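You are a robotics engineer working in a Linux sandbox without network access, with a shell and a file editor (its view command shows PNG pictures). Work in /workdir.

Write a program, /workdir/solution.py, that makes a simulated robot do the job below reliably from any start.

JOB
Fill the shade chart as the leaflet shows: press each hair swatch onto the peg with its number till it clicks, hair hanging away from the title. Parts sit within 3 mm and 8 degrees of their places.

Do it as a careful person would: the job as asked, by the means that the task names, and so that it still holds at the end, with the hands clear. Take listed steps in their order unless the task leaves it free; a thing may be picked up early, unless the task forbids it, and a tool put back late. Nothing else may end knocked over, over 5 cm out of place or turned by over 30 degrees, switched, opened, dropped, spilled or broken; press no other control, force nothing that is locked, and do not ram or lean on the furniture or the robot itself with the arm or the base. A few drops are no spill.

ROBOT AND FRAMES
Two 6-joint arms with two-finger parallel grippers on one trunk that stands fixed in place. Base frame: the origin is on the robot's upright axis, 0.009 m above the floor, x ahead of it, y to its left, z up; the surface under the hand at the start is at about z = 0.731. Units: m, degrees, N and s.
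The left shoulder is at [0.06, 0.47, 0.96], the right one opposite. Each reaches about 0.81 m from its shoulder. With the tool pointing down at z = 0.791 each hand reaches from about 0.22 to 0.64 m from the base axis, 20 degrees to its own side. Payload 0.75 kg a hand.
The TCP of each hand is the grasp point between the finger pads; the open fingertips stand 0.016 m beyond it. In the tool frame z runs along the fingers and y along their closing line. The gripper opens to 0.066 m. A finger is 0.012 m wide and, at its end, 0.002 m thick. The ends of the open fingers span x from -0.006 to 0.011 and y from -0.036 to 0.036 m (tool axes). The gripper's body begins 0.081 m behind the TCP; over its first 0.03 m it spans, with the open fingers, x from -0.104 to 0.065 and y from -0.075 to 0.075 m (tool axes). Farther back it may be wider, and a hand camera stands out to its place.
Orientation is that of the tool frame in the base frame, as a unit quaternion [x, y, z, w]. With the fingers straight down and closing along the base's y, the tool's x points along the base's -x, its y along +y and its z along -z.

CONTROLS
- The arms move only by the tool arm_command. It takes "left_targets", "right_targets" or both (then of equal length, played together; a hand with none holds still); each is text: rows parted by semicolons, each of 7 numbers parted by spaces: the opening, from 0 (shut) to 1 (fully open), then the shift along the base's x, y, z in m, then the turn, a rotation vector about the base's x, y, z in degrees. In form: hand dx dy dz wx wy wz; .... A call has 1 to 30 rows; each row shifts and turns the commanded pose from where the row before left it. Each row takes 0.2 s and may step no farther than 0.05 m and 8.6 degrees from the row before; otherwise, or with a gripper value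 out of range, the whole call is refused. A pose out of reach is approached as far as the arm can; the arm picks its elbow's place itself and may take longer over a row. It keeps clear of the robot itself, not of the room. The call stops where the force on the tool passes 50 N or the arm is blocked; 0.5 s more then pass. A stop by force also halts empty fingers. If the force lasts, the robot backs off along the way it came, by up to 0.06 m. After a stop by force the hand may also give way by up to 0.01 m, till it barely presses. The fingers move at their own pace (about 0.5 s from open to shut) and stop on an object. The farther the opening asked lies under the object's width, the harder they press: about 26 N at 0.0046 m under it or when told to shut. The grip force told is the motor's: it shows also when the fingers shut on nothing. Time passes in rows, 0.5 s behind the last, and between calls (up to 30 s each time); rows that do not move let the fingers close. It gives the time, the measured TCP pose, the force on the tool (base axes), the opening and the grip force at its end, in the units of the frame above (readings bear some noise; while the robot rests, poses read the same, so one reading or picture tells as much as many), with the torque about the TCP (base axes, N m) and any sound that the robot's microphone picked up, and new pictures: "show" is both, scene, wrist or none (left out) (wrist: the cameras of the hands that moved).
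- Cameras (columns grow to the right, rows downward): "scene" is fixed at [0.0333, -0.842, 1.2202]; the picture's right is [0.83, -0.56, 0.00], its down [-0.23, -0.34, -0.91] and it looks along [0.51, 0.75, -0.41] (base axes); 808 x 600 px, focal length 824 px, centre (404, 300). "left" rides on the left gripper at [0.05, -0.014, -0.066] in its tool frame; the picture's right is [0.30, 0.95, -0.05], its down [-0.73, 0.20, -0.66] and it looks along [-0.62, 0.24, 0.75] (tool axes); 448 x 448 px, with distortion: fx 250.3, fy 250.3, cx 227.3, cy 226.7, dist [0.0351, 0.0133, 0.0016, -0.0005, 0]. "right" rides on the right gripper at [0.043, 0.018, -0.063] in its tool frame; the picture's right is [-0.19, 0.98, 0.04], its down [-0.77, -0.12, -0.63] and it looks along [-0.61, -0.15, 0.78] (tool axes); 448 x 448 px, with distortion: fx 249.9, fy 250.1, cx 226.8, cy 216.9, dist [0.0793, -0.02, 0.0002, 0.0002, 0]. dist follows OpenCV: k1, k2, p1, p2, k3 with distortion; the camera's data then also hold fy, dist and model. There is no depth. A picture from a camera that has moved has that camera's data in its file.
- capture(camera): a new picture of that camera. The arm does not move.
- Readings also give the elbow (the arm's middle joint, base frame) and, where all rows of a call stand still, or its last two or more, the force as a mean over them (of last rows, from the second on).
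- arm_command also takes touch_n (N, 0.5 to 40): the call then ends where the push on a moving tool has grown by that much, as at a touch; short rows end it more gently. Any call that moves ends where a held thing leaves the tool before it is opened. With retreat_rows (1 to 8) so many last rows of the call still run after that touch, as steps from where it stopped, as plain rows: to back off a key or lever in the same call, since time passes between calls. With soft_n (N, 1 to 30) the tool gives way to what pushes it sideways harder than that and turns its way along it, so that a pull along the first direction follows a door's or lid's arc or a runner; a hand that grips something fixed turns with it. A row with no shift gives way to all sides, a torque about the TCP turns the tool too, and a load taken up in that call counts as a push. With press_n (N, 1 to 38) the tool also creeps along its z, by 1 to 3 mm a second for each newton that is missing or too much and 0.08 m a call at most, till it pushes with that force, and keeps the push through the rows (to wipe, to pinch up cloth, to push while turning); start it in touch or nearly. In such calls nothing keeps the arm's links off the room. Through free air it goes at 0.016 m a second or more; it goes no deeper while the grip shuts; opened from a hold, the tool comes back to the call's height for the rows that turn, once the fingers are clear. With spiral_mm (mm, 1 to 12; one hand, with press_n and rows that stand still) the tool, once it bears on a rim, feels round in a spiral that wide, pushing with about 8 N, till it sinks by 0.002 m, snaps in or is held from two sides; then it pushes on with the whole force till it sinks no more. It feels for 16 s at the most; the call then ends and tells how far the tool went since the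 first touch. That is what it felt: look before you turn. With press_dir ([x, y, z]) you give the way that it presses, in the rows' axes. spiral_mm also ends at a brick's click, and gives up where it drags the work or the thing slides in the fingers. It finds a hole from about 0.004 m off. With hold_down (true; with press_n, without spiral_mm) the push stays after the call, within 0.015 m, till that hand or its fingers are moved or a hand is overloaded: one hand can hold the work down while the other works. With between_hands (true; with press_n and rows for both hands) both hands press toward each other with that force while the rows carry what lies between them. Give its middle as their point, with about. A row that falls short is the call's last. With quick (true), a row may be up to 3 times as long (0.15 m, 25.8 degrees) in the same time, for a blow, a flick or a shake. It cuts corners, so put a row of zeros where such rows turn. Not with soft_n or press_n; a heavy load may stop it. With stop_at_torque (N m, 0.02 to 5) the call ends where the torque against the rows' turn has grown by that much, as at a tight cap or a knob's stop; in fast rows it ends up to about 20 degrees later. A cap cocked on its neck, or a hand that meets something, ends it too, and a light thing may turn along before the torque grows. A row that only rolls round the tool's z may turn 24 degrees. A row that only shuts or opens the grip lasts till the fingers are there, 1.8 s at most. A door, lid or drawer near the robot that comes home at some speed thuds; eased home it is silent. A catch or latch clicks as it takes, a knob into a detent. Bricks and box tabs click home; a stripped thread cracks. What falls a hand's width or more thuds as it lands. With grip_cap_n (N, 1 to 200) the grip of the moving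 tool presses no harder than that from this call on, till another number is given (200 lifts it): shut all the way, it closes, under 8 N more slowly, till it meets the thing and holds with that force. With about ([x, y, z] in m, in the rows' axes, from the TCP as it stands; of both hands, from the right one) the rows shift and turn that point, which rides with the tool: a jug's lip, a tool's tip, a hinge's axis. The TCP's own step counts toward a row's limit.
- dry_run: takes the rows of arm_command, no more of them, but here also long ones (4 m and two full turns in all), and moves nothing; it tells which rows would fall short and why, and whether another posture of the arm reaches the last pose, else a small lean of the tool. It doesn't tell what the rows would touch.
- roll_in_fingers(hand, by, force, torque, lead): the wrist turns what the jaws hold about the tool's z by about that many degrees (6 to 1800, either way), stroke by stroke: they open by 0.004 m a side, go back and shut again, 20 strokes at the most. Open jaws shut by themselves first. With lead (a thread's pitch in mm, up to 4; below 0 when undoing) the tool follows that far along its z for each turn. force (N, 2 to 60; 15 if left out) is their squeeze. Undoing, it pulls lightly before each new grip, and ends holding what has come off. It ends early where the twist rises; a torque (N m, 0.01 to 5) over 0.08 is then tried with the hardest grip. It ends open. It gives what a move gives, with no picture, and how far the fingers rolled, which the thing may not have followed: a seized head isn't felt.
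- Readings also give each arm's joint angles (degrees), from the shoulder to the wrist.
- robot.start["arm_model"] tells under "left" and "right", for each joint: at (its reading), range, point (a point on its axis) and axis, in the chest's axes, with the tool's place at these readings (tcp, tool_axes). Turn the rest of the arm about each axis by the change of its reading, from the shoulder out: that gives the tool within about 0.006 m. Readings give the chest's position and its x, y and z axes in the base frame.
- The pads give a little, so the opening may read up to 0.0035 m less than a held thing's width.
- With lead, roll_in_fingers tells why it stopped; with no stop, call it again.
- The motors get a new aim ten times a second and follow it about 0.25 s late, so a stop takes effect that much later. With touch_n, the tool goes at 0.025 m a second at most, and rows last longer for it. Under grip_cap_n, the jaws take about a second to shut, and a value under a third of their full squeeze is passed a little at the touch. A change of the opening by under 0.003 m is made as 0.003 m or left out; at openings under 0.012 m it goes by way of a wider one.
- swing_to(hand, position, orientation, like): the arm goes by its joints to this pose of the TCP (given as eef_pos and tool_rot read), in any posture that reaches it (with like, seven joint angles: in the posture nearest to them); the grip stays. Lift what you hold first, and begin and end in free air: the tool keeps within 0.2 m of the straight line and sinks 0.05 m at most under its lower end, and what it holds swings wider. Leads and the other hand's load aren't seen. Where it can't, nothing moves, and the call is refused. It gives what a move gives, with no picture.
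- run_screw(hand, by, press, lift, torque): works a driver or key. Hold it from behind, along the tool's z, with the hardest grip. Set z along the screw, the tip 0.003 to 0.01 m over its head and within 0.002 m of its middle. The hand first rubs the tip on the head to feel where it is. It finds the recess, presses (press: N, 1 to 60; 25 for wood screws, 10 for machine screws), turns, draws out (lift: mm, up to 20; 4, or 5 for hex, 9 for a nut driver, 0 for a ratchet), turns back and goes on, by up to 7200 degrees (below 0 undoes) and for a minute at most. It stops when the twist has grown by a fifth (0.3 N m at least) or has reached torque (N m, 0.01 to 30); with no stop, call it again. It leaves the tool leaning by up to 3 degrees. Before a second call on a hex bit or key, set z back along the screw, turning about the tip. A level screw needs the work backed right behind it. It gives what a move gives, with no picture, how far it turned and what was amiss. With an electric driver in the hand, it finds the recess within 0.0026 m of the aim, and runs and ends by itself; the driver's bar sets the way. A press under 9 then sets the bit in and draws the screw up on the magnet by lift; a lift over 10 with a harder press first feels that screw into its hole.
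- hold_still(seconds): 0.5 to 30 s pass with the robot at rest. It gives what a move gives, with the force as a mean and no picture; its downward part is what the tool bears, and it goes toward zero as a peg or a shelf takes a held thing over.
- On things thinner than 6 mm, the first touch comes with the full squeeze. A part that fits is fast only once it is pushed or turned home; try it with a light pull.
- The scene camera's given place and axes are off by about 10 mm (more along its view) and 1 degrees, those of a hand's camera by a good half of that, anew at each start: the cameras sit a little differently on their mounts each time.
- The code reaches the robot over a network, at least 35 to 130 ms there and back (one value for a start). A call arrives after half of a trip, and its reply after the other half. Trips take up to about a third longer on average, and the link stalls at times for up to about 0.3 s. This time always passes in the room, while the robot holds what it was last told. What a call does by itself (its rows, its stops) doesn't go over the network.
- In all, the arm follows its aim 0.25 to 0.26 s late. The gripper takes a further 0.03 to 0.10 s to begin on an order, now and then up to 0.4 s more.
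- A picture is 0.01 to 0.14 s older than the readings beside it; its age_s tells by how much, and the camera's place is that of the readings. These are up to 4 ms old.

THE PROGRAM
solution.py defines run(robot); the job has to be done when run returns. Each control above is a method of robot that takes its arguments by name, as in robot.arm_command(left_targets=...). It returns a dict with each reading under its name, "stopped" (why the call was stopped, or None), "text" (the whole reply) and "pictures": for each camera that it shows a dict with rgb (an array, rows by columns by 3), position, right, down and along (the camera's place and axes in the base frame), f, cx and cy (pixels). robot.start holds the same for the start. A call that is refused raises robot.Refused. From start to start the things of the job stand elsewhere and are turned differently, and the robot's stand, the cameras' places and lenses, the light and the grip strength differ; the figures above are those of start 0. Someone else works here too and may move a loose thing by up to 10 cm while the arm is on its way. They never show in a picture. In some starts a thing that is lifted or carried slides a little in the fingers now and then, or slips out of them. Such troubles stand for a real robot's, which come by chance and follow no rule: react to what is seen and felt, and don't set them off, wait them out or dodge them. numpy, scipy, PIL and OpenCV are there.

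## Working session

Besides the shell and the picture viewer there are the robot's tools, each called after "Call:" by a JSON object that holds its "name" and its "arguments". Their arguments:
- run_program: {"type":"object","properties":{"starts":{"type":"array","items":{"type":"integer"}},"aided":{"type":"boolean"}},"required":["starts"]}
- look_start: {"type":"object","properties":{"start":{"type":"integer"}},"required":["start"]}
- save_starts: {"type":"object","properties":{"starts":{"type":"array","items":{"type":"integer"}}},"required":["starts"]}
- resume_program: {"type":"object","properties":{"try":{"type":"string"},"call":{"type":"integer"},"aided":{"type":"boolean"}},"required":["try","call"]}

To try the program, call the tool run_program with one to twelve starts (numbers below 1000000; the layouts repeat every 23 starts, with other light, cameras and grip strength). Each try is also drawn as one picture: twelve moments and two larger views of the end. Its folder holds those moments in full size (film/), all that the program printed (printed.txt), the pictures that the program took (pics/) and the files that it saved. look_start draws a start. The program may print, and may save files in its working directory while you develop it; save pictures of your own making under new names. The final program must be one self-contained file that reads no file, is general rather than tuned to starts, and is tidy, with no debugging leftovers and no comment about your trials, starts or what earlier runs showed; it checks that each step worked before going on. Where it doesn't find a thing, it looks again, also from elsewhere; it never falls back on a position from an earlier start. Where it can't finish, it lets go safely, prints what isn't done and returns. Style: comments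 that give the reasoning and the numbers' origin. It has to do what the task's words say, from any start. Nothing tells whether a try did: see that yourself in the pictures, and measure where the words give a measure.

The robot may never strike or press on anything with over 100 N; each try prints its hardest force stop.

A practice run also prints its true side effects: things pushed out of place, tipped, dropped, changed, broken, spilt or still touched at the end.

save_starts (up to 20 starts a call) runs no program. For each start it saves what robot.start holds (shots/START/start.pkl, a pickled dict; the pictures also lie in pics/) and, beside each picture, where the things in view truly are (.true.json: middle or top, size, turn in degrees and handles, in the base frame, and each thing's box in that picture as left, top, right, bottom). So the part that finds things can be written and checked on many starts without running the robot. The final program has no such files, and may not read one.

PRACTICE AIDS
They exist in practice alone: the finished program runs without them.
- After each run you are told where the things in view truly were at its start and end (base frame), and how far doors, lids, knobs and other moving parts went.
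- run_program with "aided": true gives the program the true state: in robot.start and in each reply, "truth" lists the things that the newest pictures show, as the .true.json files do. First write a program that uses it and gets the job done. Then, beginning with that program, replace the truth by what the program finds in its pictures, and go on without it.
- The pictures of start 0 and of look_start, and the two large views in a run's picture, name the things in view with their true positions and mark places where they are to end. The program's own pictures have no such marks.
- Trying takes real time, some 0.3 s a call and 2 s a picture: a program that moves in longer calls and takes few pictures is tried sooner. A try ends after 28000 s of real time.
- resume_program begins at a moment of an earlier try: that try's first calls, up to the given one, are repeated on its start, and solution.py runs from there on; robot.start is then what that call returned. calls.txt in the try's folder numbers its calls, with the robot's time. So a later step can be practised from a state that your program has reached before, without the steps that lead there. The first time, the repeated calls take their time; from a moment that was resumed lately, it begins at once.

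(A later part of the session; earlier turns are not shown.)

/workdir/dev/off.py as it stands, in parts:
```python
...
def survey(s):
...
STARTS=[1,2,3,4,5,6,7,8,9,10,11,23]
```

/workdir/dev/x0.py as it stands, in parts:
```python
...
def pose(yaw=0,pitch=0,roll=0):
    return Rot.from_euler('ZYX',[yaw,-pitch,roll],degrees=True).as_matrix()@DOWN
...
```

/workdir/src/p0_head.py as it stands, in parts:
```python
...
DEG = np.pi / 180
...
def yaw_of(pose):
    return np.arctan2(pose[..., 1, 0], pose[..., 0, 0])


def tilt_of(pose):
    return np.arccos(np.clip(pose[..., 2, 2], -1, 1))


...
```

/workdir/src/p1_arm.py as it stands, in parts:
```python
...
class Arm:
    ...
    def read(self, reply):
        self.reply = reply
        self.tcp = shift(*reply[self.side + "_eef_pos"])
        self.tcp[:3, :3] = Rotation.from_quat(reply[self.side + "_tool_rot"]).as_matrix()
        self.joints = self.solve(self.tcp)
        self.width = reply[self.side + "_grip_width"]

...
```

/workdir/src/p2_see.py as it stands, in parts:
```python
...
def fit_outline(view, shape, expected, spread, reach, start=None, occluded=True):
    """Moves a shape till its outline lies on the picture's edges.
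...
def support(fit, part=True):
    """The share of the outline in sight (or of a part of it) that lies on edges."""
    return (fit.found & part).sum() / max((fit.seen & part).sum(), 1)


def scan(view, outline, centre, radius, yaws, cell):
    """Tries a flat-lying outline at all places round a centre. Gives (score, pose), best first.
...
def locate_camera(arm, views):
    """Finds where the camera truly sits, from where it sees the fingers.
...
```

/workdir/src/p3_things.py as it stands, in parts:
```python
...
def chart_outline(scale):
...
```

```bash
cd /workdir && ls && ls src dev runs && cat src/p0_head.py src/p1_arm.py
```

```text
dev
pics
runs
shots
solution.py
src
start0
v
dev:
V0.pkl
V1.pkl
c0.py
c1.py
e1.py
e2.py
e3.py
e4.py
f1.py
k1.py
logger.py
mont.py
off.py
s1.py
s2.py
show.py
x0.py

runs:
002_start0
003_start0
004_start0
005_start0
006_start1
006_start10
006_start11
006_start2
006_start23
006_start3
006_start4
006_start5
006_start6
006_start7
006_start8
006_start9

src:
p0_head.py
p1_arm.py
p2_see.py
p3_things.py
"""Fill the shade chart: press the twelve hair swatches onto their numbered pegs."""

import itertools
from collections import namedtuple

import cv2
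import numpy as np
from scipy.optimize import least_squares, linear_sum_assignment
from scipy.spatial.transform import Rotation

DEG = np.pi / 180
X, Y, Z = np.eye(3)


class Setback(Exception):
    """A step did not work out; the caller looks again and tries anew."""


# ---------------------------------------------------------------------------
# Geometry. Poses are 4 x 4 matrices; most helpers also take stacks of them.
# ---------------------------------------------------------------------------

def shift(x=0.0, y=0.0, z=0.0):
    offset = np.stack(np.broadcast_arrays(x, y, z), -1)
    pose = np.tile(np.eye(4), offset.shape[:-1] + (1, 1))
    pose[..., :3, 3] = offset
    return pose


def turn(axis, angle):
    i, j = {"x": (1, 2), "y": (2, 0), "z": (0, 1)}[axis]
    pose = np.tile(np.eye(4), np.shape(angle) + (1, 1))
    pose[..., i, i] = pose[..., j, j] = np.cos(angle)
    pose[..., j, i] = np.sin(angle)
    pose[..., i, j] = -np.sin(angle)
    return pose


def level(x, y, z, yaw):
    """The pose of a thing that lies flat."""
    return shift(x, y, z) @ turn("z", yaw)


def inverse(pose):
    return np.linalg.inv(pose)


def place_of(pose):
    return pose[..., :3, 3]


def yaw_of(pose):
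    return np.arctan2(pose[..., 1, 0], pose[..., 0, 0])


def tilt_of(pose):
    return np.arccos(np.clip(pose[..., 2, 2], -1, 1))


def carry(pose, points):
    """Points (n x 3) given in the pose's frame, in the frame that the pose is given in."""
    return points @ np.swapaxes(pose[..., :3, :3], -1, -2) + pose[..., None, :3, 3]


def pose_from(vector):
    """A pose from a shift and a rotation vector; vector_from undoes it."""
    pose = shift(*vector[:3])
    pose[:3, :3] = Rotation.from_rotvec(vector[3:6]).as_matrix()
    return pose


def vector_from(pose):
    return np.r_[pose[:3, 3], Rotation.from_matrix(pose[:3, :3]).as_rotvec()]


def length(vectors):
    return np.linalg.norm(vectors, axis=-1)


def unit(vectors):
    return vectors / (length(vectors)[..., None] + 1e-12)


def wrap(angle):
    return (angle + np.pi) % (2 * np.pi) - np.pi


def apart(pose, other):
    """Distance of two poses as seen from above."""
    return length(pose[..., :2, 3] - other[..., :2, 3])


def grid(*axes):
    """All combinations of the axes' values, one to a row."""
    return np.stack(np.meshgrid(*axes, indexing="ij"), -1).reshape(-1, len(axes)).astype(float)


# ---------------------------------------------------------------------------
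# The arms
# ---------------------------------------------------------------------------

FULL_OPENING = 0.066
# Hand poses are those of the "tip", the middle between the fingers' ends. The robot's data put
# it 0.016 beyond the TCP, and the ends' span (x from -0.006 to 0.011) is off centre.
TIP = shift(0.004, 0, 0.016)
POINTING_DOWN = turn("y", np.pi)
# Joint ranges of arm_model in the angles of Arm.chain, less 2 to 5 degrees. Elbow and wrist
# also stay bent by some degrees, since they lose a direction of motion when straight.
JOINT_MIN = np.array([-120, -125, 14, -110, 18, -171]) * DEG
JOINT_MAX = np.array([120, -11, 150, 110, 118, 171]) * DEG
# Friction leaves each joint about this far behind its aim (read pose against commanded pose).
DEAD_BAND = np.array([0.12, 0.70, 0.42, 0.20, 0.30, 0.30]) * DEG


def stance(yaw=0.0, pitch=0.0, roll=0.0):
    """Fingers down and closing along y; pitch points them ahead, roll to the left."""
    return turn("z", yaw) @ turn("y", -np.asarray(pitch)) @ turn("x", roll) @ POINTING_DOWN


class Arm:
    """One arm: its kinematics, the errors of its readings, and its moves."""

    def __init__(self, robot, side):
        self.robot, self.side = robot, side
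        self.sign = 1 if side == "left" else -1
        model = robot.start["arm_model"][side]
        shoulder, elbow, wrist = np.array(model["point"])[[1, 3, 5]]
        self.shoulder = shoulder + robot.start["chest position"]
        self.links = length(np.diff([shoulder, elbow, wrist, model["tcp"]], axis=0))
        self.base_error = np.eye(4)
        self.joint_error = np.zeros(6)
        self.sag = np.zeros(3)
        self.tip_in_tool = TIP
        self.lead = np.zeros(6)     # how far each joint's aim is ahead of the joint
        self.opening = FULL_OPENING
        self.read(robot.start)
        self.camera = inverse(self.tcp @ TIP) @ told_pose(robot.start["pictures"][side])

    def read(self, reply):
        self.reply = reply
        self.tcp = shift(*reply[self.side + "_eef_pos"])
        self.tcp[:3, :3] = Rotation.from_quat(reply[self.side + "_tool_rot"]).as_matrix()
        self.joints = self.solve(self.tcp)
        self.width = reply[self.side + "_grip_width"]

    def chain(self, joints):
        """The TCP of an ideal arm. At zero it points straight ahead."""
        q = np.moveaxis(joints, -1, 0)
        upper, fore, hand = self.links
        return (shift(*self.shoulder) @ turn("z", q[0]) @ turn("y", q[1]) @ shift(upper)
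                @ turn("y", q[2]) @ shift(fore) @ turn("x", q[3]) @ turn("y", q[4])
                @ turn("x", q[5]) @ shift(hand) @ turn("y", np.pi / 2))

    def solve(self, tcp):
        """Undoes chain, elbow up. Out of reach the elbow comes out straight."""
        upper, fore, hand = self.links
        wrist = place_of(tcp) - hand * tcp[..., :3, 2] - self.shoulder
        reach = length(wrist)
        waist = np.arctan2(wrist[..., 1], wrist[..., 0])
        dip = -np.arcsin(wrist[..., 2] / reach)
        up = np.arccos(np.clip((upper**2 + reach**2 - fore**2) / (2 * upper * reach), -1, 1))
        down = np.arccos(np.clip((fore**2 + reach**2 - upper**2) / (2 * fore * reach), -1, 1))
        rest = turn("y", -dip - down) @ turn("z", -waist) @ tcp @ turn("y", -np.pi / 2)
        return np.stack([waist, dip - up, up + down,
                         np.arctan2(rest[..., 1, 0], -rest[..., 2, 0]),
                         np.arccos(np.clip(rest[..., 0, 0], -1, 1)),
                         np.arctan2(rest[..., 0, 1], rest[..., 0, 2])], -1)

    def misreading(self, joints):
        """True less read joint angles: a fixed error, and bending by the weight's lever."""
        q = np.moveaxis(joints, -1, 0)
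        fore = q[1] + q[2]
        hand = np.cos(fore) * np.cos(q[4]) - np.sin(fore) * np.cos(q[3]) * np.sin(q[4])
        elbow = np.cos(fore) + 0.25 * hand
        roll = np.cos(fore) * np.sin(q[3]) * np.sin(q[4])
        wrist = np.cos(fore) * np.cos(q[3]) * np.cos(q[4]) - np.sin(fore) * np.sin(q[4])
        bend = [0 * fore, self.sag[0] * (1.6 * np.cos(q[1]) + elbow), self.sag[1] * elbow,
                -self.sag[2] * roll, self.sag[2] * wrist, 0 * fore]
        return self.joint_error + np.stack(bend, -1)

    def tip_at(self, joints):
        return self.base_error @ self.chain(joints + self.misreading(joints)) @ self.tip_in_tool

    def joints_for(self, tip):
        true = self.solve(inverse(self.base_error) @ tip @ inverse(self.tip_in_tool))
        return true - self.misreading(true - self.misreading(true))

    @property
    def tip(self):
        return self.tip_at(self.joints)

    def slack(self, tip):
        """The least angle that any joint has left at this pose; below zero out of reach."""
        joints = self.joints_for(tip)
        return np.minimum(joints - JOINT_MIN, JOINT_MAX - joints).min(-1)

    def path(self, start, goal, stride=0.03):
        """Tip poses from start to goal, one for each row.

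        The wrist goes straight, so it stays in reach; pitch and roll change evenly, so a held
        swatch stays level; the yaw goes the way round that the last joint allows.
        """
        ends = []
        behind = self.links[2] + TIP[2, 3]
        for tip in (start, goal):
            yaw, nose, roll = Rotation.from_matrix((tip @ POINTING_DOWN)[:3, :3]).as_euler("ZYX")
            joints = self.joints_for(tip)
            wound = joints[0] - joints[5]
            wrist = place_of(tip @ shift(z=-behind))
            ends.append([*wrist, wound + wrap(yaw - wound), -nose, roll])
        change = np.diff(ends, axis=0)[0]
        travel = max(length(change[:3]), length(place_of(goal) - place_of(start)))
        rows = int(max(travel / stride, np.abs(change[3:]).sum() / (7 * DEG))) + 1
        steps = np.linspace(*ends, rows + 1)[1:].T
        return shift(*steps[:3]) @ stance(*steps[3:]) @ shift(z=behind)

    def rows_along(self, tips):
        """Command rows that lead each joint by its dead band in the way it is going."""
        joints, rows = self.joints, []
        aim = self.chain(joints + self.lead)
        for wanted in self.joints_for(tips):
            self.lead = np.clip(self.lead + 2 * (wanted - joints), -DEAD_BAND, DEAD_BAND)
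            joints, last, aim = wanted, aim, self.chain(wanted + self.lead)
            rotation = vector_from(aim @ inverse(last))[3:]
            rows.append([self.opening / FULL_OPENING, *(place_of(aim) - place_of(last)),
                         *rotation / DEG])
        self.wanted = joints
        return rows

    def rest(self, rows):
        return [[self.opening / FULL_OPENING] + [0] * 6] * rows

    def follow(self, tips, **options):
        return drive({self: tips}, **options)

    def move(self, goal, stride=0.03, **options):
        return self.follow(self.path(self.tip, goal, stride), **options)

    def settle(self, goal, within=0.001, tries=4):
        """Moves till the readings agree with the goal."""
        for _ in range(tries):
            self.move(goal, stride=0.008)
            if length(place_of(self.tip) - place_of(goal)) < within:
                break

    def stay(self, rows=3, **options):
        text = row_text(self.rest(rows))
        self.read(self.robot.arm_command(**{self.side + "_targets": text}, **options))
        return self.reply

    def grip(self, opening):
        self.opening = opening
        return self.stay()

    def look(self):
        picture = self.robot.capture(camera=self.side)["pictures"][self.side]
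        return View(picture, self)


def told_pose(picture):
    pose = shift(*picture["position"])
    axes = np.stack([picture["right"], picture["down"], picture["along"]], 1)
    pose[:3, :3] = Rotation.from_matrix(axes).as_matrix()
    return pose


def row_text(rows):
    return "; ".join(" ".join(f"{value:.5f}" for value in row) for row in rows)


def drive(paths, **options):
    """Runs one or both arms along their tip poses; two rows at rest let them catch up."""
    rows = {arm: arm.rows_along(tips) + arm.rest(2) for arm, tips in paths.items()}
    first = next(iter(rows))
    for at in range(0, len(rows[first]), 30):
        targets = {arm.side + "_targets": row_text(rows[arm][at:at + 30]) for arm in rows}
        reply = first.robot.arm_command(**targets, **options)
        for arm in rows:
            arm.read(reply)
        if reply["stopped"]:
            for arm in rows:
                arm.lead = np.zeros(6)
            raise Setback(reply["stopped"])
    for arm in rows:
        arm.lead = np.clip(arm.lead + arm.wanted - arm.joints, -DEAD_BAND, DEAD_BAND)
    return reply
```

```bash
cd /workdir && cat src/p2_see.py src/p3_things.py
```

```text
# ---------------------------------------------------------------------------
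# Seeing: outlines of known shapes are fitted to the edges in a hand camera's picture
# ---------------------------------------------------------------------------

# Points on an outline, the way it runs there, the way out of the shape, and whether the inside
# is brighter (1), darker (-1) or only different (0).
Outline = namedtuple("Outline", "points along outward contrast")
# A fitted pose; for each outline point whether it is in sight and whether an edge lies on it;
# and how firmly the edges hold the pose (an information matrix).
Fit = namedtuple("Fit", "pose outline seen found firmness")


def stroke(start, end, count, outward, contrast):
    points = np.linspace(start, end, count)
    same = np.ones((count, 1))
    return Outline(points, same * unit(points[-1] - points[0]), same * outward,
                   np.full(count, contrast))


def join(outlines):
    return Outline(*(np.concatenate(part) for part in zip(*outlines)))


def select(outline, keep):
    return Outline(*(part[keep] for part in outline))


def blocks(normals, limits, eye, points):
    """Whether the convex body (normals . p <= limits) lies between the eye and each point."""
    gap = limits - points @ normals.T
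    rate = (eye - points) @ normals.T + 1e-12
    enter = np.where(rate < 0, gap / rate, 0).max(-1)
    leave = np.where(rate > 0, gap / rate, 1).min(-1)
    return np.maximum(enter, 0) < np.minimum(leave, 1)


# A finger is a wedge. In the tip's frame: where its far, near, inner and outer face end, and how
# they flare toward the wrist. Measured from the fingers' outlines in the hand cameras.
FINGER_END = np.array([-0.0045, 0.0054, 0.0, 0.002])
FINGER_FLARE = np.array([-0.342, 0.210, 0.090, 0.413])


def finger_point(x_face, y_face, side, width, height):
    faces = FINGER_END + FINGER_FLARE * height
    return np.array([faces[x_face], side * (width / 2 + faces[y_face]), -height])


def finger_outline(width):
    strokes = []
    for side in (1, -1):
        for x_face, y_face, outward in ((0, 2, [-1, -side, 0]), (1, 3, [1, 0, 0.3])):
            ends = [finger_point(x_face, y_face, side, width, h) for h in (0.002, 0.026)]
            strokes.append(stroke(*ends, 16, outward, -1))
        middle = side * width / 2 * Y
        strokes.append(stroke(middle - 0.0035 * X, middle + 0.004 * X, 10, [0, -side, 1], -1))
    return join(strokes)


class View:
    """A hand camera's picture, with the arm's state when it was taken."""

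    def __init__(self, picture, arm):
        self.picture, self.arm = picture, arm
        self.rgb = picture["rgb"].astype(np.float32)
        self.joints, self.width = arm.joints, arm.width
        self.locate()

    def locate(self):
        self.tip = self.arm.tip_at(self.joints)
        self.pose = self.tip @ self.arm.camera

    def pixels(self, points):
        """OpenCV's lens model; points far outside the view get a pixel outside the picture."""
        lens = self.picture
        k1, k2, p1, p2 = lens.get("dist", np.zeros(5))[:4]
        ray = (points - place_of(self.pose)) @ self.pose[:3, :3]
        depth = np.maximum(ray[..., 2], 0.65 * length(ray[..., :2]) + 1e-6)
        x, y = ray[..., 0] / depth, ray[..., 1] / depth
        r2 = x * x + y * y
        radial = 1 + k1 * r2 + k2 * r2 * r2
        column = lens["f"] * (x * radial + 2 * p1 * x * y + p2 * (r2 + 2 * x * x))
        row = lens.get("fy", lens["f"]) * (y * radial + 2 * p2 * x * y + p1 * (r2 + 2 * y * y))
        return np.stack([column + lens["cx"], row + lens["cy"]], -1)

    def sample(self, pixels, image=None):
        image = self.rgb if image is None else image
        where = pixels.astype(np.float32).reshape(-1, *pixels.shape[-2:])
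        values = cv2.remap(image, where, None, cv2.INTER_LINEAR, borderMode=cv2.BORDER_REPLICATE)
        return values.reshape(pixels.shape[:-1] + image.shape[2:])

    def colours(self, points):
        return self.sample(self.pixels(points))

    def frames(self, points):
        pixels = self.pixels(points)
        return ((pixels > 3) & (pixels < np.array(self.rgb.shape[1::-1]) - 4)).all(-1)

    def shows(self, points):
        """In the picture and not behind a finger (grown by 1 mm, except on its inner face)."""
        shown = self.frames(points)
        local = (points - place_of(self.tip)) @ self.tip[:3, :3]
        outward = np.array([-1, 1, -1, 1])
        for side in (1, -1):
            normals = (np.array([X, X, side * Y, side * Y]) + np.outer(FINGER_FLARE, Z))
            limits = FINGER_END + [-0.001, 0.001, self.width / 2, self.width / 2 + 0.001]
            shown &= ~blocks(np.vstack([normals * outward[:, None], Z]),
                             np.r_[limits * outward, 0.001], place_of(self.arm.camera), local)
        return shown


def edge_normals(view, outline, pose):
    points = carry(pose, outline.points)
    pixels = view.pixels(points)
    along = unit(view.pixels(carry(pose, outline.points + 1e-4 * outline.along)) - pixels)
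    outward = view.pixels(carry(pose, outline.points + 1e-4 * outline.outward)) - pixels
    normals = along[:, ::-1] * [-1, 1]
    return pixels, along, normals * np.where((normals * outward).sum(1) < 0, -1, 1)[:, None]


def find_edges(view, outline, pose, reach):
    """For each outline point the best edge across it, within reach pixels."""
    pixels, along, normals = edge_normals(view, outline, pose)
    steps = np.arange(-reach - 1.5, reach + 1.6, 0.5)
    line = pixels[:, None] + normals[:, None] * steps[:, None]
    profile = np.mean([view.sample(line + k * along[:, None]) for k in range(-2, 3)], 0)
    drop = (profile[:, :-4] + profile[:, 1:-3] - profile[:, 3:-1] - profile[:, 4:]) / 2
    contrast = outline.contrast[:, None]
    strength = np.where(contrast == 0, length(drop) / 3**0.5, drop.mean(-1) * contrast)
    before, here, after = strength[:, :-2], strength[:, 1:-1], strength[:, 2:]
    # Three grey levels are above the grain. Strength saturates, so that bold print nearby does
    # not draw the outline off a faint edge.
    peak = (here >= before) & (here > after) & (here > 3)
    merit = peak * here / (np.abs(here) + 10) * np.exp(-(steps[3:-3] / reach) ** 2)
    best = np.arange(len(pixels)), merit.argmax(1)
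    between = (before - after)[best] / (2 * (before - 2 * here + after)[best] - 1e-6)
    offset = steps[3:-3][best[1]] + 0.5 * np.clip(between, -1, 1)
    weight = peak[best] * here[best] / (np.abs(here[best]) + 10)
    return pixels + normals * offset[:, None], normals, weight


def fit_outline(view, shape, expected, spread, reach, start=None, occluded=True):
    """Moves a shape till its outline lies on the picture's edges.

    shape(eye) gives the outline as seen from a point in its own frame. spread tells how far
    (shift, turn; own axes) the pose may be from the expected one. The search for edges begins
    reach pixels wide and narrows down.
    """
    pose = expected if start is None else start
    prior = np.diag(np.asarray(spread, float) ** -2)
    nudges = np.array([pose_from(1e-5 * step) for step in np.eye(6)])
    for width in [*np.geomspace(max(reach, 2), 2, 5), 2]:
        outline = shape(place_of(inverse(pose) @ view.pose))
        seen = (view.shows if occluded else view.frames)(carry(pose, outline.points))
        edges, normals, weight = find_edges(view, outline, pose, round(2 * width) / 2)
        for _ in range(4):
            pixels = view.pixels(carry(pose, outline.points))
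            miss = ((edges - pixels) * normals).sum(1)
            slopes = ((view.pixels(carry(pose @ nudges, outline.points)) - pixels)
                      * normals).sum(-1) / 1e-5
            trust = seen * weight / ((width / 4) ** 2 + miss**2)
            firmness = (slopes * trust) @ slopes.T
            pull = slopes @ (trust * miss) - prior @ vector_from(inverse(expected) @ pose)
            pose = pose @ pose_from(np.linalg.solve(firmness + prior, pull))
    return Fit(pose, outline, seen, seen & (weight > 0) & (np.abs(miss) < 1.1), firmness)


def support(fit, part=True):
    """The share of the outline in sight (or of a part of it) that lies on edges."""
    return (fit.found & part).sum() / max((fit.seen & part).sum(), 1)


def scan(view, outline, centre, radius, yaws, cell):
    """Tries a flat-lying outline at all places round a centre. Gives (score, pose), best first.

    The picture is redrawn as seen from above, and only the directions of its edges are kept,
    so that light and colour cast don't matter. Outline points with and without a known
    contrast may lie at different heights, so each kind gets a drawing of its own.
    """
    margin = int(length(outline.points[:, :2]).max() / cell) + 3
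    steps = np.arange(-int(radius / cell) - margin, int(radius / cell) + margin + 1) * cell
    plane = (grid(steps, steps, [0]) + centre).reshape(len(steps), len(steps), 3)
    signed = outline.contrast != 0
    layers = []
    for kind in (signed, ~signed):
        points = plane + Z * outline.points[kind, 2].mean()
        drawing = cv2.GaussianBlur(np.log(view.colours(points) + 20), (0, 0), 0.7)
        slope = (cv2.Sobel(drawing, -1, 0, 1) + 1j * cv2.Sobel(drawing, -1, 1, 0)) / 8
        slope *= view.shows(points)[..., None]
        faint = 0.015**2    # steps in brightness of 1.5 % a cell count half
        if kind is signed:
            layer = slope.mean(-1) / np.sqrt(np.abs(slope.mean(-1)) ** 2 + faint)
        else:
            layer = (slope**2).mean(-1) / ((np.abs(slope) ** 2).mean(-1) + faint)
        layers += [layer.real, layer.imag]
    layers = np.stack(layers, -1).astype(np.float32)
    scores = []
    for yaw in yaws:
        cells = np.round(carry(turn("z", yaw), outline.points)[:, :2] / cell).astype(int) + margin
        angle = np.arctan2(outline.outward[:, 1], outline.outward[:, 0]) + yaw
        wanted = [-outline.contrast * np.cos(angle), -outline.contrast * np.sin(angle),
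                  ~signed * np.cos(2 * angle), ~signed * np.sin(2 * angle)]
        stencil = np.zeros((2 * margin + 1, 2 * margin + 1, 4), np.float32)
        np.add.at(stencil, tuple(cells.T), np.transpose(wanted) / len(cells))
        scores.append(cv2.matchTemplate(layers, stencil, cv2.TM_CCORR))
    best, which = np.max(scores, 0), np.argmax(scores, 0)
    peaks = np.argwhere((best == cv2.dilate(best, np.ones((7, 7)))) & (best > 0.02))
    peaks = sorted(map(tuple, peaks), key=lambda peak: -best[peak])[:40]
    return [(best[i, j], level(*plane[i + margin, j + margin], yaws[which[i, j]]))
            for i, j in peaks]


def locate_camera(arm, views):
    """Finds where the camera truly sits, from where it sees the fingers.

    The median of several pictures keeps the fingers and blurs the room away. The data give the
    camera's place within about 6 mm and 0.6 degrees.
    """
    picture = dict(views[0].picture, rgb=np.median([view.rgb for view in views], 0))
    view, outline = View(picture, arm), finger_outline(views[0].width)
    normals = edge_normals(view, outline, view.tip)[2]
    shade = np.log(cv2.GaussianBlur(view.rgb.max(-1), (0, 0), 2) + 20)
    tries = view.tip @ shift(*grid(*[np.linspace(-0.02, 0.02, 29)] * 3).T)
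    pixels = view.pixels(carry(tries, outline.points))
    step = view.sample(pixels + 4 * normals, shade) - view.sample(pixels - 4 * normals, shade)
    fit = fit_outline(view, lambda eye: outline, view.tip, [0.005] * 3 + [0.5 * DEG] * 3, 10,
                      start=tries[step.mean(1).argmax()], occluded=False)
    if support(fit) < 0.7:
        raise Setback(f"the {arm.side} camera does not make out its fingers")
    arm.camera = inverse(fit.pose) @ view.pose
    for view in views:
        view.locate()


# ---------------------------------------------------------------------------
# The kit. Its proportions were measured from pictures, for a chart 0.32 m wide; the true size
# is found at each start. Frames: x toward the title (away from the hair), y to the left, z up.
# The chart's origin is the middle of its face, a swatch's the middle of its clip's underside.
# ---------------------------------------------------------------------------

BOARD = np.array([0.135, 0.160, 0.008])     # half sizes, as are the next four
PEG = np.array([0.003, 0.006, 0.0035])
CLIP = np.array([0.009, 0.012, 0.0085])
STRIPE = np.array([0.0367, 0.0162])         # the grey field under each swatch
CHIP = np.array([0.0082, 0.0097])           # the colour sample beside it
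# The pegs in the leaflet's order: row by row, beginning at the title.
PEGS = grid(0.0858 - 0.0775 * np.arange(3), 0.1240 - 0.07454 * np.arange(4), [0])
STRIPE_AT = np.array([-0.0242, 0, 0])       # from the peg, as are the next two
CHIP_AT = np.array([-0.0215, -0.0290, 0])
NUMBER_AT = np.array([0.0, -0.0330, 0])
TITLE_FROM = 0.1106
BEVEL = 0.0014
HAIR_END = -0.0576


def hair_sections(share):
    """Middles and half axes of the tuft's oval cross-sections, from root (0) to end (1)."""
    def curve(*values):
        return np.polyval(np.polyfit([0, 0.5, 1], values, 2), share)
    middles = np.stack([-0.010 - 0.046 * share, 0 * share, curve(0.0052, 0.0041, 0.0014)], 1)
    halves = np.stack([0 * share, curve(0.0075, 0.0125, 0.0162), curve(0.0037, 0.004, 0.003)], 1)
    return middles, halves


HAIR_MIDDLES, HAIR_HALVES = hair_sections(np.linspace(0.08, 0.9, 20))


def rectangle(middle, half, corner, counts, contrast):
    strokes = []
    for axis, other, size, span, count in zip((X, Y), (Y, X), half, half[1::-1], counts):
        for side in (1, -1):
            centre, run = middle + side * size * axis, (span - corner) * other
            strokes.append(stroke(centre - run, centre + run, count, side * axis, contrast))
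    return join(strokes)


def chart_outline(scale):
    parts = [rectangle(np.zeros(3), BOARD, 0.005, (40, 34), 0),
             stroke([TITLE_FROM, -0.155, 0], [TITLE_FROM, 0.155, 0], 60, -X, -1)]
    for peg in PEGS:
        parts.append(rectangle(peg + STRIPE_AT, STRIPE, 0.006, (4, 12), -1))
        parts.append(rectangle(peg + CHIP_AT, CHIP, 0.004, (5, 4), 0))
    outline = join(parts)
    return outline._replace(points=outline.points * scale)


def clip_outline(eye):
    """The clip's silhouette, and the creases round its top, which is its brightest face."""
    middle, strokes = CLIP * Z, []
    for run, first, second in itertools.product(range(3), (1, -1), (1, -1)):
        faces = np.array([first * np.eye(3)[run - 1], second * np.eye(3)[run - 2]])
        facing = faces @ (eye - middle) > np.abs(faces) @ CLIP
        outward, along = faces.sum(0), np.eye(3)[run]
        axis = middle + outward * (CLIP - BEVEL)
        if facing.sum() == 1:
            across = unit(np.cross(along, eye - axis))
            outward = across * np.sign(across @ outward)
            centre = axis + BEVEL * outward
        elif facing.all() and outward[2] > 0:
            centre, outward = axis + BEVEL * unit(outward), outward - 2 * Z
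        else:
            continue
        span = along * (CLIP - 0.0025)
        on_top = faces.sum(0)[2] > 0
        strokes.append(stroke(centre - span, centre + span, 10 if on_top else 5, outward,
                              int(on_top)))
    return join(strokes)


def hair_outline(eye):
    sides = []
    for side in (1, -1):
        rim = HAIR_MIDDLES
        for _ in range(2):
            along = unit(np.gradient(rim, axis=0))
            outward = side * unit(np.cross(along, eye - rim))
            rim = HAIR_MIDDLES + HAIR_HALVES * unit(HAIR_HALVES * outward)
        sides.append(Outline(rim, along, outward, np.zeros(len(rim), int)))
    return join(sides + [stroke([HAIR_END, -0.009, 0.0014], [HAIR_END, 0.009, 0.0014], 6, -X, 0)])


def box_blocks(middle, half, eye, points):
    return blocks(np.vstack([np.eye(3), -np.eye(3)]), np.r_[half + middle, half - middle],
                  eye, points)


def tuft_blocks(eye, points):
    normals = np.array([X, -X, Y + 0.19 * X, -Y + 0.19 * X, Z - 0.06 * X, -Z])
    return blocks(normals, np.array([-0.009, -HAIR_END, 0.007, 0.007, 0.010, 0]), eye, points)


def swatch_outline(eye, scale):
    eye = eye / scale
    clip, hair = clip_outline(eye), hair_outline(eye)
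    outline = join([select(clip, ~tuft_blocks(eye, clip.points)),
                    select(hair, ~box_blocks(CLIP * Z, CLIP + 0.001, eye, hair.points))])
    return outline._replace(points=outline.points * scale)
```

```bash
cd /workdir && cat dev/logger.py dev/off.py dev/e4.py dev/mont.py
```

```text
import pickle as _pickle
class _Logged:
    def __init__(self, robot):
        self._r=robot; self.start=robot.start; self.Refused=robot.Refused; self.log=[('start',{},self._slim(robot.start))]
    def _slim(self,d):
        d=dict(d)
        if d.get('pictures'):
            d['pictures']={c:dict(p,rgb=cv2.imencode('.png',p['rgb'])[1]) for c,p in d['pictures'].items()}
        return d
    def __getattr__(self,n):
        f=getattr(self._r,n)
        def g(**k):
            d=f(**k); self.log.append((n,k,self._slim(d))); return d
        return g
_run=run
_LOG=None
def run(robot):
    global _LOG
    _LOG=r=_Logged(robot)
    try: _run(r)
    finally: _pickle.dump(r.log,open('log.pkl','wb'))
import sys,pickle,glob,json,time,os
sys.path.insert(0,'/workdir/dev')
from mont import mont
for f in sorted(glob.glob('/workdir/src/p*.py')): exec(compile(open(f).read(),f,'exec'))
np.set_printoptions(precision=2,suppress=True,linewidth=220)
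class FakeRobot: pass
def load(run):
    L=pickle.load(open(f'{run}/log.pkl','rb'))
    for n,k,d in L:
        for p in (d.get('pictures') or {}).values(): p['rgb']=cv2.imdecode(p['rgb'],1)
    return L
def survey(s):
    L=load(f'/workdir/runs/006_start{s}');r=FakeRobot();r.start=L[0][2]
    arms={h:Arm(r,h) for h in ('left','right')};V=[]
    for n,k,d in L[1:]:
        if n=='capture':
            V.append(View(d['pictures'][k['camera']],arms[k['camera']]));V[-1].truth=d['truth']
        else:
            for a in arms.values(): a.read(d)
    return arms,V,r.start['truth'],L
STARTS=[1,2,3,4,5,6,7,8,9,10,11,23]
def View(p,a): return p
def run(robot):
    np.set_printoptions(precision=2,suppress=True,linewidth=200)
    arms=[Arm(robot,s) for s in ('left','right')]
    c=[t for t in robot.start['truth'] if t['name']=='shade chart'][0]
    C=level(*c['centre'][:2],.747,(c['yaw']+90)*DEG)
    def go(a,T):
        if a.slack(T)<0: print('skip',T[:3,3],a.joints_for(T)/DEG); return
        try: a.move(T)
        except Setback as e: print(e)
        robot.log[-1][1]['wanted']=a.wanted
        a.look()
    for a in arms: a.move(shift(.3,.38*a.sign,.92)@stance())
    for a in arms:
        s=a.sign
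        for x,y,p in ((.29,.35,-10),(.46,.37,-10),(.55,.24,0),(.42,.18,-10),(.29,.19,-10),(.30,.03,-5)):
            go(a,shift(x,y*s,.87)@stance(-6*s*DEG,p*DEG))
        for x,y,z,yaw,p in ((-.17,.07,.10,-10,0),(-.15,.10,.05,0,20),(-.10,.13,.06,-45,0),(-.06,.17,.06,-90,0),(-.02,.21,.06,-125,0),(.02,.16,.06,-55,30),(-.14,.22,.10,-60,10)):
            go(a,C@shift(x,y*s,z)@stance(yaw*s*DEG,p*DEG))
        a.move(shift(.3,.38*a.sign,.92)@stance())
import sys,glob,cv2,numpy as np,os
def mont(ims,cols,out,labels=None):
    h=max(i.shape[0] for i in ims);w=max(i.shape[1] for i in ims)
    rows=(len(ims)+cols-1)//cols
    W=np.zeros((rows*h,cols*w,3),np.uint8)
    for k,i in enumerate(ims):
        if i.ndim==2:i=cv2.cvtColor(i,cv2.COLOR_GRAY2BGR)
        y,x=k//cols*h,k%cols*w
        W[y:y+i.shape[0],x:x+i.shape[1]]=i
        if labels:
            cv2.putText(W,labels[k],(x+3,y+14),0,.45,(0,0,0),3);cv2.putText(W,labels[k],(x+3,y+14),0,.45,(0,255,255),1)
    cv2.imwrite(out,W)
if __name__=='__main__':
    out,cols,sc=sys.argv[1],int(sys.argv[2]),float(sys.argv[3])
    fs=sys.argv[4:];ims=[]
    for f in fs:
        i=cv2.imread(f)
        if i.shape[:2]==(448,448): i=i[::-1,::-1].copy()
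        ims.append(cv2.resize(i,None,fx=sc,fy=sc,interpolation=cv2.INTER_CUBIC if sc>1 else cv2.INTER_AREA))
    mont(ims,cols,out,[os.path.basename(f)[:-4] for f in fs])
```

View /workdir/start0/pics/000_scene.png

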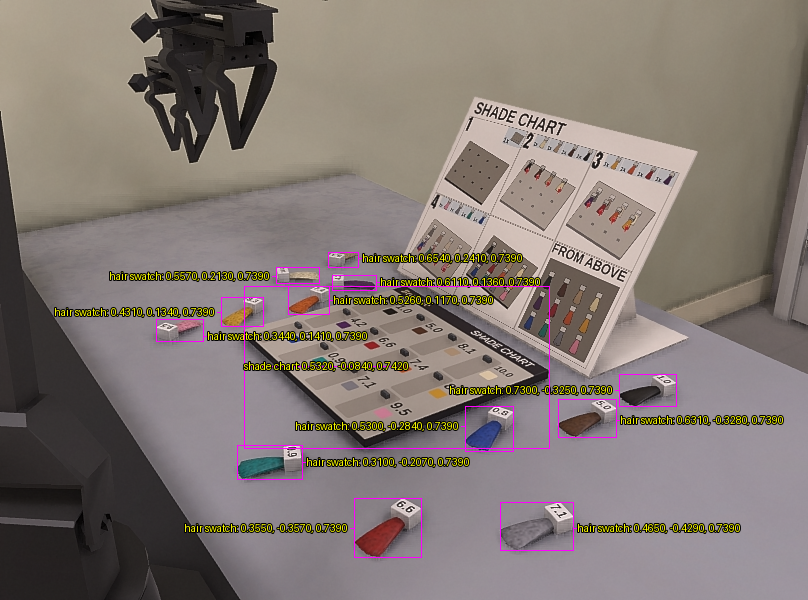

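```bash
cd /workdir && cat dev/s2.py; cat > dev/s3.py <<'EOF'
exec(open('/workdir/dev/off.py').read())
OUT={}
for s in STARTS:
    arms,V,truth,L=survey(s)
    t0=time.time()
    c=[t for t in truth if t['name']=='shade chart'][0]
    res=[]
    for a in arms.values():
        vs=[v for v in V if v.arm is a]
        locate_camera(a,vs[:6])
        v=vs[5]
        cands=[]
        for sc in (.88,.92,.96,1,1.04,1.08,1.12):
            o=chart_outline(sc)
            cands+=[(q,p,sc) for q,p in scan(v,o,[.52,0,.75],.16,np.arange(-21,22,3)*DEG,.003)[:3]]
        cands.sort(key=lambda c:-c[0])
        fits=[]
        for q,p,sc in cands[:8]:
            o=chart_outline(sc)
            f=fit_outline(v,lambda e:o,p,[.02,.02,.02,3*DEG,3*DEG,5*DEG],12)
            f=fit_outline(v,lambda e:o,p,[.02,.02,.02,3*DEG,3*DEG,5*DEG],8,start=f.pose)
            fits.append((f,sc))
            if support(f)>.92: break
        f,sc=max(fits,key=lambda f:support(f[0]))
        print(s,a.side,len(fits),'%.2f'%support(f),f.seen.sum(),sc,f.pose[:3,3]*1000,'%.1f'%(yaw_of(f.pose)/DEG),'%.1f'%(tilt_of(f.pose)/DEG),c['centre'],c['yaw']+90,'%.1fs'%(time.time()-t0))
EOF
python3 dev/s3.py
```

```text
import sys;sys.path.insert(0,'/workdir/dev')
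from c1 import *
V=pickle.load(open('/workdir/dev/V1.pkl','rb'))
names='x0 y0 yaw a b h r w0 w1 w2 t0 t1 t2 z0 z1 z2 len'.split()
th=np.array([-.069,-.0997,0,.010,.012,.017,.001,.007,.012,.0155,.004,.004,.002,.010,.008,.003,.056])
def unit(v): return v/np.linalg.norm(v,axis=-1,keepdims=True)
def sm(th,cam,keep=None):
    x0,y0,yaw,a,b,h,r,w0,w1,w2,t0,t1,t2,z0,z1,z2,ln=th
    Rz=Rot.from_euler('z',yaw).as_matrix();O=np.array([x0,y0,0]);e=(cam-O)@Rz
    P=[];T=[];vis=[];half=np.array([a,b,h/2]);c=np.array([0,0,h/2]);I=np.eye(3)
    for ax in range(3):
        i,j=(ax+1)%3,(ax+2)%3
        for si in (1,-1):
            for sj in (1,-1):
                fi=si*(e-c)[i]>half[i];fj=sj*(e-c)[j]>half[j]
                for s in np.linspace(-.7,.7,7):
                    C=c+I[i]*si*(half[i]-r)+I[j]*sj*(half[j]-r)+I[ax]*s*half[ax]
                    n=unit(np.cross(I[ax],e-C));n*=np.sign(n@(I[i]*si+I[j]*sj))
                    P.append(C+r*n);T.append(I[ax]);vis.append(fi!=fj and not(C[0]<-a*.8 and C[2]<h*.8 and e[0]<0 and (ax==1 or C[1]*e[1]<0)))
    t=np.linspace(.1,.88,14)
    q=lambda v0,v1,v2:v0*(1-t)*(1-2*t)+4*v1*t*(1-t)+v2*t*(2*t-1)
    C=np.stack([-.010-t*.046,0*t,q(z0,z1,z2)],1);ab=np.stack([0*t,q(w0,w1,w2),q(t0,t1,t2)],1)
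    for sg in (1,-1):
        S=C
        for it in range(3):
            Tn=unit(np.gradient(S,axis=0));n=sg*np.cross(Tn,e-S);S=C+ab*unit(ab*n)
        P+=list(S);T+=list(Tn)
        for p in S:
            d=e-p;t1_=(c-half-.001-p)/d;t2_=(c+half+.001-p)/d
            vis.append(not max(np.minimum(t1_,t2_).max(),0)<np.maximum(t1_,t2_).min())
    for y in np.linspace(-.009,.009,7): P.append([-ln,y,z2]);T.append(I[1]);vis.append(True)
    return np.array(P)@Rz.T+O,np.array(T)@Rz.T,np.array(vis)
def srch(p,R,t,M,rng):
    P,T,vis=M;img=p['rgb'].astype(np.float32)
    u=proj(p,P,R,t);tt=unit(proj(p,P+T*1e-4,R,t)-u);n=np.stack([-tt[:,1],tt[:,0]],1)
    s=np.arange(-rng-1,rng+1.01,.5);prof=0
    for o in (-2,-1,0,1,2):
        m=(u[:,None]+n[:,None]*s[None,:,None]+tt[:,None]*o).astype(np.float32);prof=prof+cv2.remap(img,m[...,0],m[...,1],cv2.INTER_LINEAR)/5
    d=np.linalg.norm(prof[:,4:]-prof[:,:-4]+prof[:,3:-1]-prof[:,1:-3],axis=2)
    pk=(d[:,1:-1]>=d[:,2:])&(d[:,1:-1]>=d[:,:-2])
    k=np.argmax(pk*d[:,1:-1]/(d[:,1:-1]+40)*np.exp(-(s[3:-3]/rng)**2),1)+1;i=np.arange(len(k));a,b,c=d[i,k-1],d[i,k],d[i,k+1]
    off=s[2:-2][k]+.5*np.clip((a-c)/(2*(a-2*b+c)-1e-9),-1,1)
    return u+n*off[:,None],n,(b>15)&vis&pk[i,k-1]&(u>3).all(1)&(u<444).all(1)
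for rng in (10,7,5,3,3,2):
    S=[srch(p,R,t,sm(th,t),rng) for p,R,t,_ in V]
    r=least_squares(lambda x:np.concatenate([((proj(p,sm(th+x,t)[0][ok],R,t)-q[ok])*n[ok]).sum(1) for (p,R,t,_),(q,n,ok) in zip(V,S)]),0*th,loss='cauchy',f_scale=rng/5,x_scale='jac',max_nfev=6)
    th=th+r.x;print(dict(zip(names,(th*1000).round(2).tolist())),np.median(abs(r.fun)))
ims=[]
for p,R,t,i in V[:8]+V[10:]:
    P,T,vis=sm(th,t);u=proj(p,P[vis],R,t);c=(u.min(0)+u.max(0))/2;k=2
    im=cv2.warpAffine(p['rgb'][...,::-1],np.array([[k,0,180-k*c[0]],[0,k,180-k*c[1]]]),(360,360),flags=cv2.INTER_CUBIC)
    for v in (u-c)*k+180: cv2.circle(im,tuple(v.round().astype(int).tolist()),1,(0,0,255),-1)
    ims.append(im)
mont(ims,5,'/workdir/v/m.png')
1 left 1 0.98 669 1.12 [550.42  51.28 749.89] 2.3 1.1 [0.537, 0.049, 0.751] 1.0 2.9s
1 right 1 0.99 526 1.12 [547.41  63.09 750.42] 2.0 1.4 [0.537, 0.049, 0.751] 1.0 5.9s
2 left 1 0.97 575 1 [500.77  -8.14 757.18] -7.2 1.8 [0.524, 0.014, 0.744] -1.0 1.8s
2 right 1 0.98 676 1.04 [521.93   5.49 750.82] 1.0 3.6 [0.524, 0.014, 0.744] -1.0 3.3s
3 left 1 0.99 630 0.92 [525.47 -18.06 752.82] -8.8 0.2 [0.529, -0.021, 0.748] -9.0 2.3s
3 right 1 0.99 707 0.88 [508.26 -17.47 750.11] -5.5 3.3 [0.529, -0.021, 0.748] -9.0 4.3s
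4 left 1 0.99 646 0.88 [487.38  -8.04 750.96] 0.2 3.8 [0.509, -0.01, 0.743] -2.0 1.6s
4 right 1 1.00 735 0.92 [507.45 -29.01 748.55] -7.0 0.3 [0.509, -0.01, 0.743] -2.0 3.1s
5 left 1 0.99 706 0.92 [522.26   9.42 752.27] 1.4 3.1 [0.537, 0.025, 0.749] 3.0 1.6s
5 right 1 0.99 674 0.92 [527.58  22.65 754.54] 4.5 1.1 [0.537, 0.025, 0.749] 3.0 3.1s
6 left 1 0.99 697 0.96 [523.28  27.41 755.7 ] 3.8 1.8 [0.545, 0.015, 0.744] 3.0 1.6s
6 right 1 0.99 708 1.04 [549.1    7.74 747.44] 0.9 0.6 [0.545, 0.015, 0.744] 3.0 3.0s
7 left 2 0.99 675 0.96 [495.28   9.64 757.72] -6.2 4.1 [0.518, 0.017, 0.751] -5.0 1.6s
7 right 1 1.00 628 1.08 [542.22  13.19 747.2 ] -5.9 3.1 [0.518, 0.017, 0.751] -5.0 3.5s
8 left 1 0.99 608 1.04 [545.13 -35.24 751.5 ] -8.3 1.1 [0.541, -0.023, 0.748] -6.0 1.6s
8 right 2 0.99 701 0.92 [504.37 -41.42 756.89] -8.4 4.9 [0.541, -0.023, 0.748] -6.0 3.1s
9 left 1 0.97 706 1.08 [555.08  28.19 742.23] 2.3 2.2 [0.527, 0.031, 0.752] 1.0 1.6s
9 right 1 0.99 603 1 [531.62  25.03 751.69] -0.9 0.7 [0.527, 0.031, 0.752] 1.0 3.4s
10 left 1 1.00 610 1.04 [517.48  -4.66 753.93] -3.2 3.7 [0.52, 0.019, 0.749] -1.0 1.6s
10 right 1 0.96 600 0.96 [495.46  12.62 758.34] -1.3 3.5 [0.52, 0.019, 0.749] -1.0 3.4s
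11 left 1 0.99 720 1.04 [540.42  58.23 749.46] 8.4 2.2 [0.539, 0.059, 0.749] 6.0 1.7s
11 right 2 0.99 526 1 [529.71  59.27 756.31] 3.9 3.1 [0.539, 0.059, 0.749] 6.0 3.6s
23 left 1 1.00 600 0.92 [523.99 -75.64 749.35] 0.8 0.6 [0.532, -0.084, 0.742] 0.0 1.7s
23 right 1 0.99 682 0.92 [518.47 -98.73 749.89] -2.8 1.3 [0.532, -0.084, 0.742] 0.0 3.5s
```

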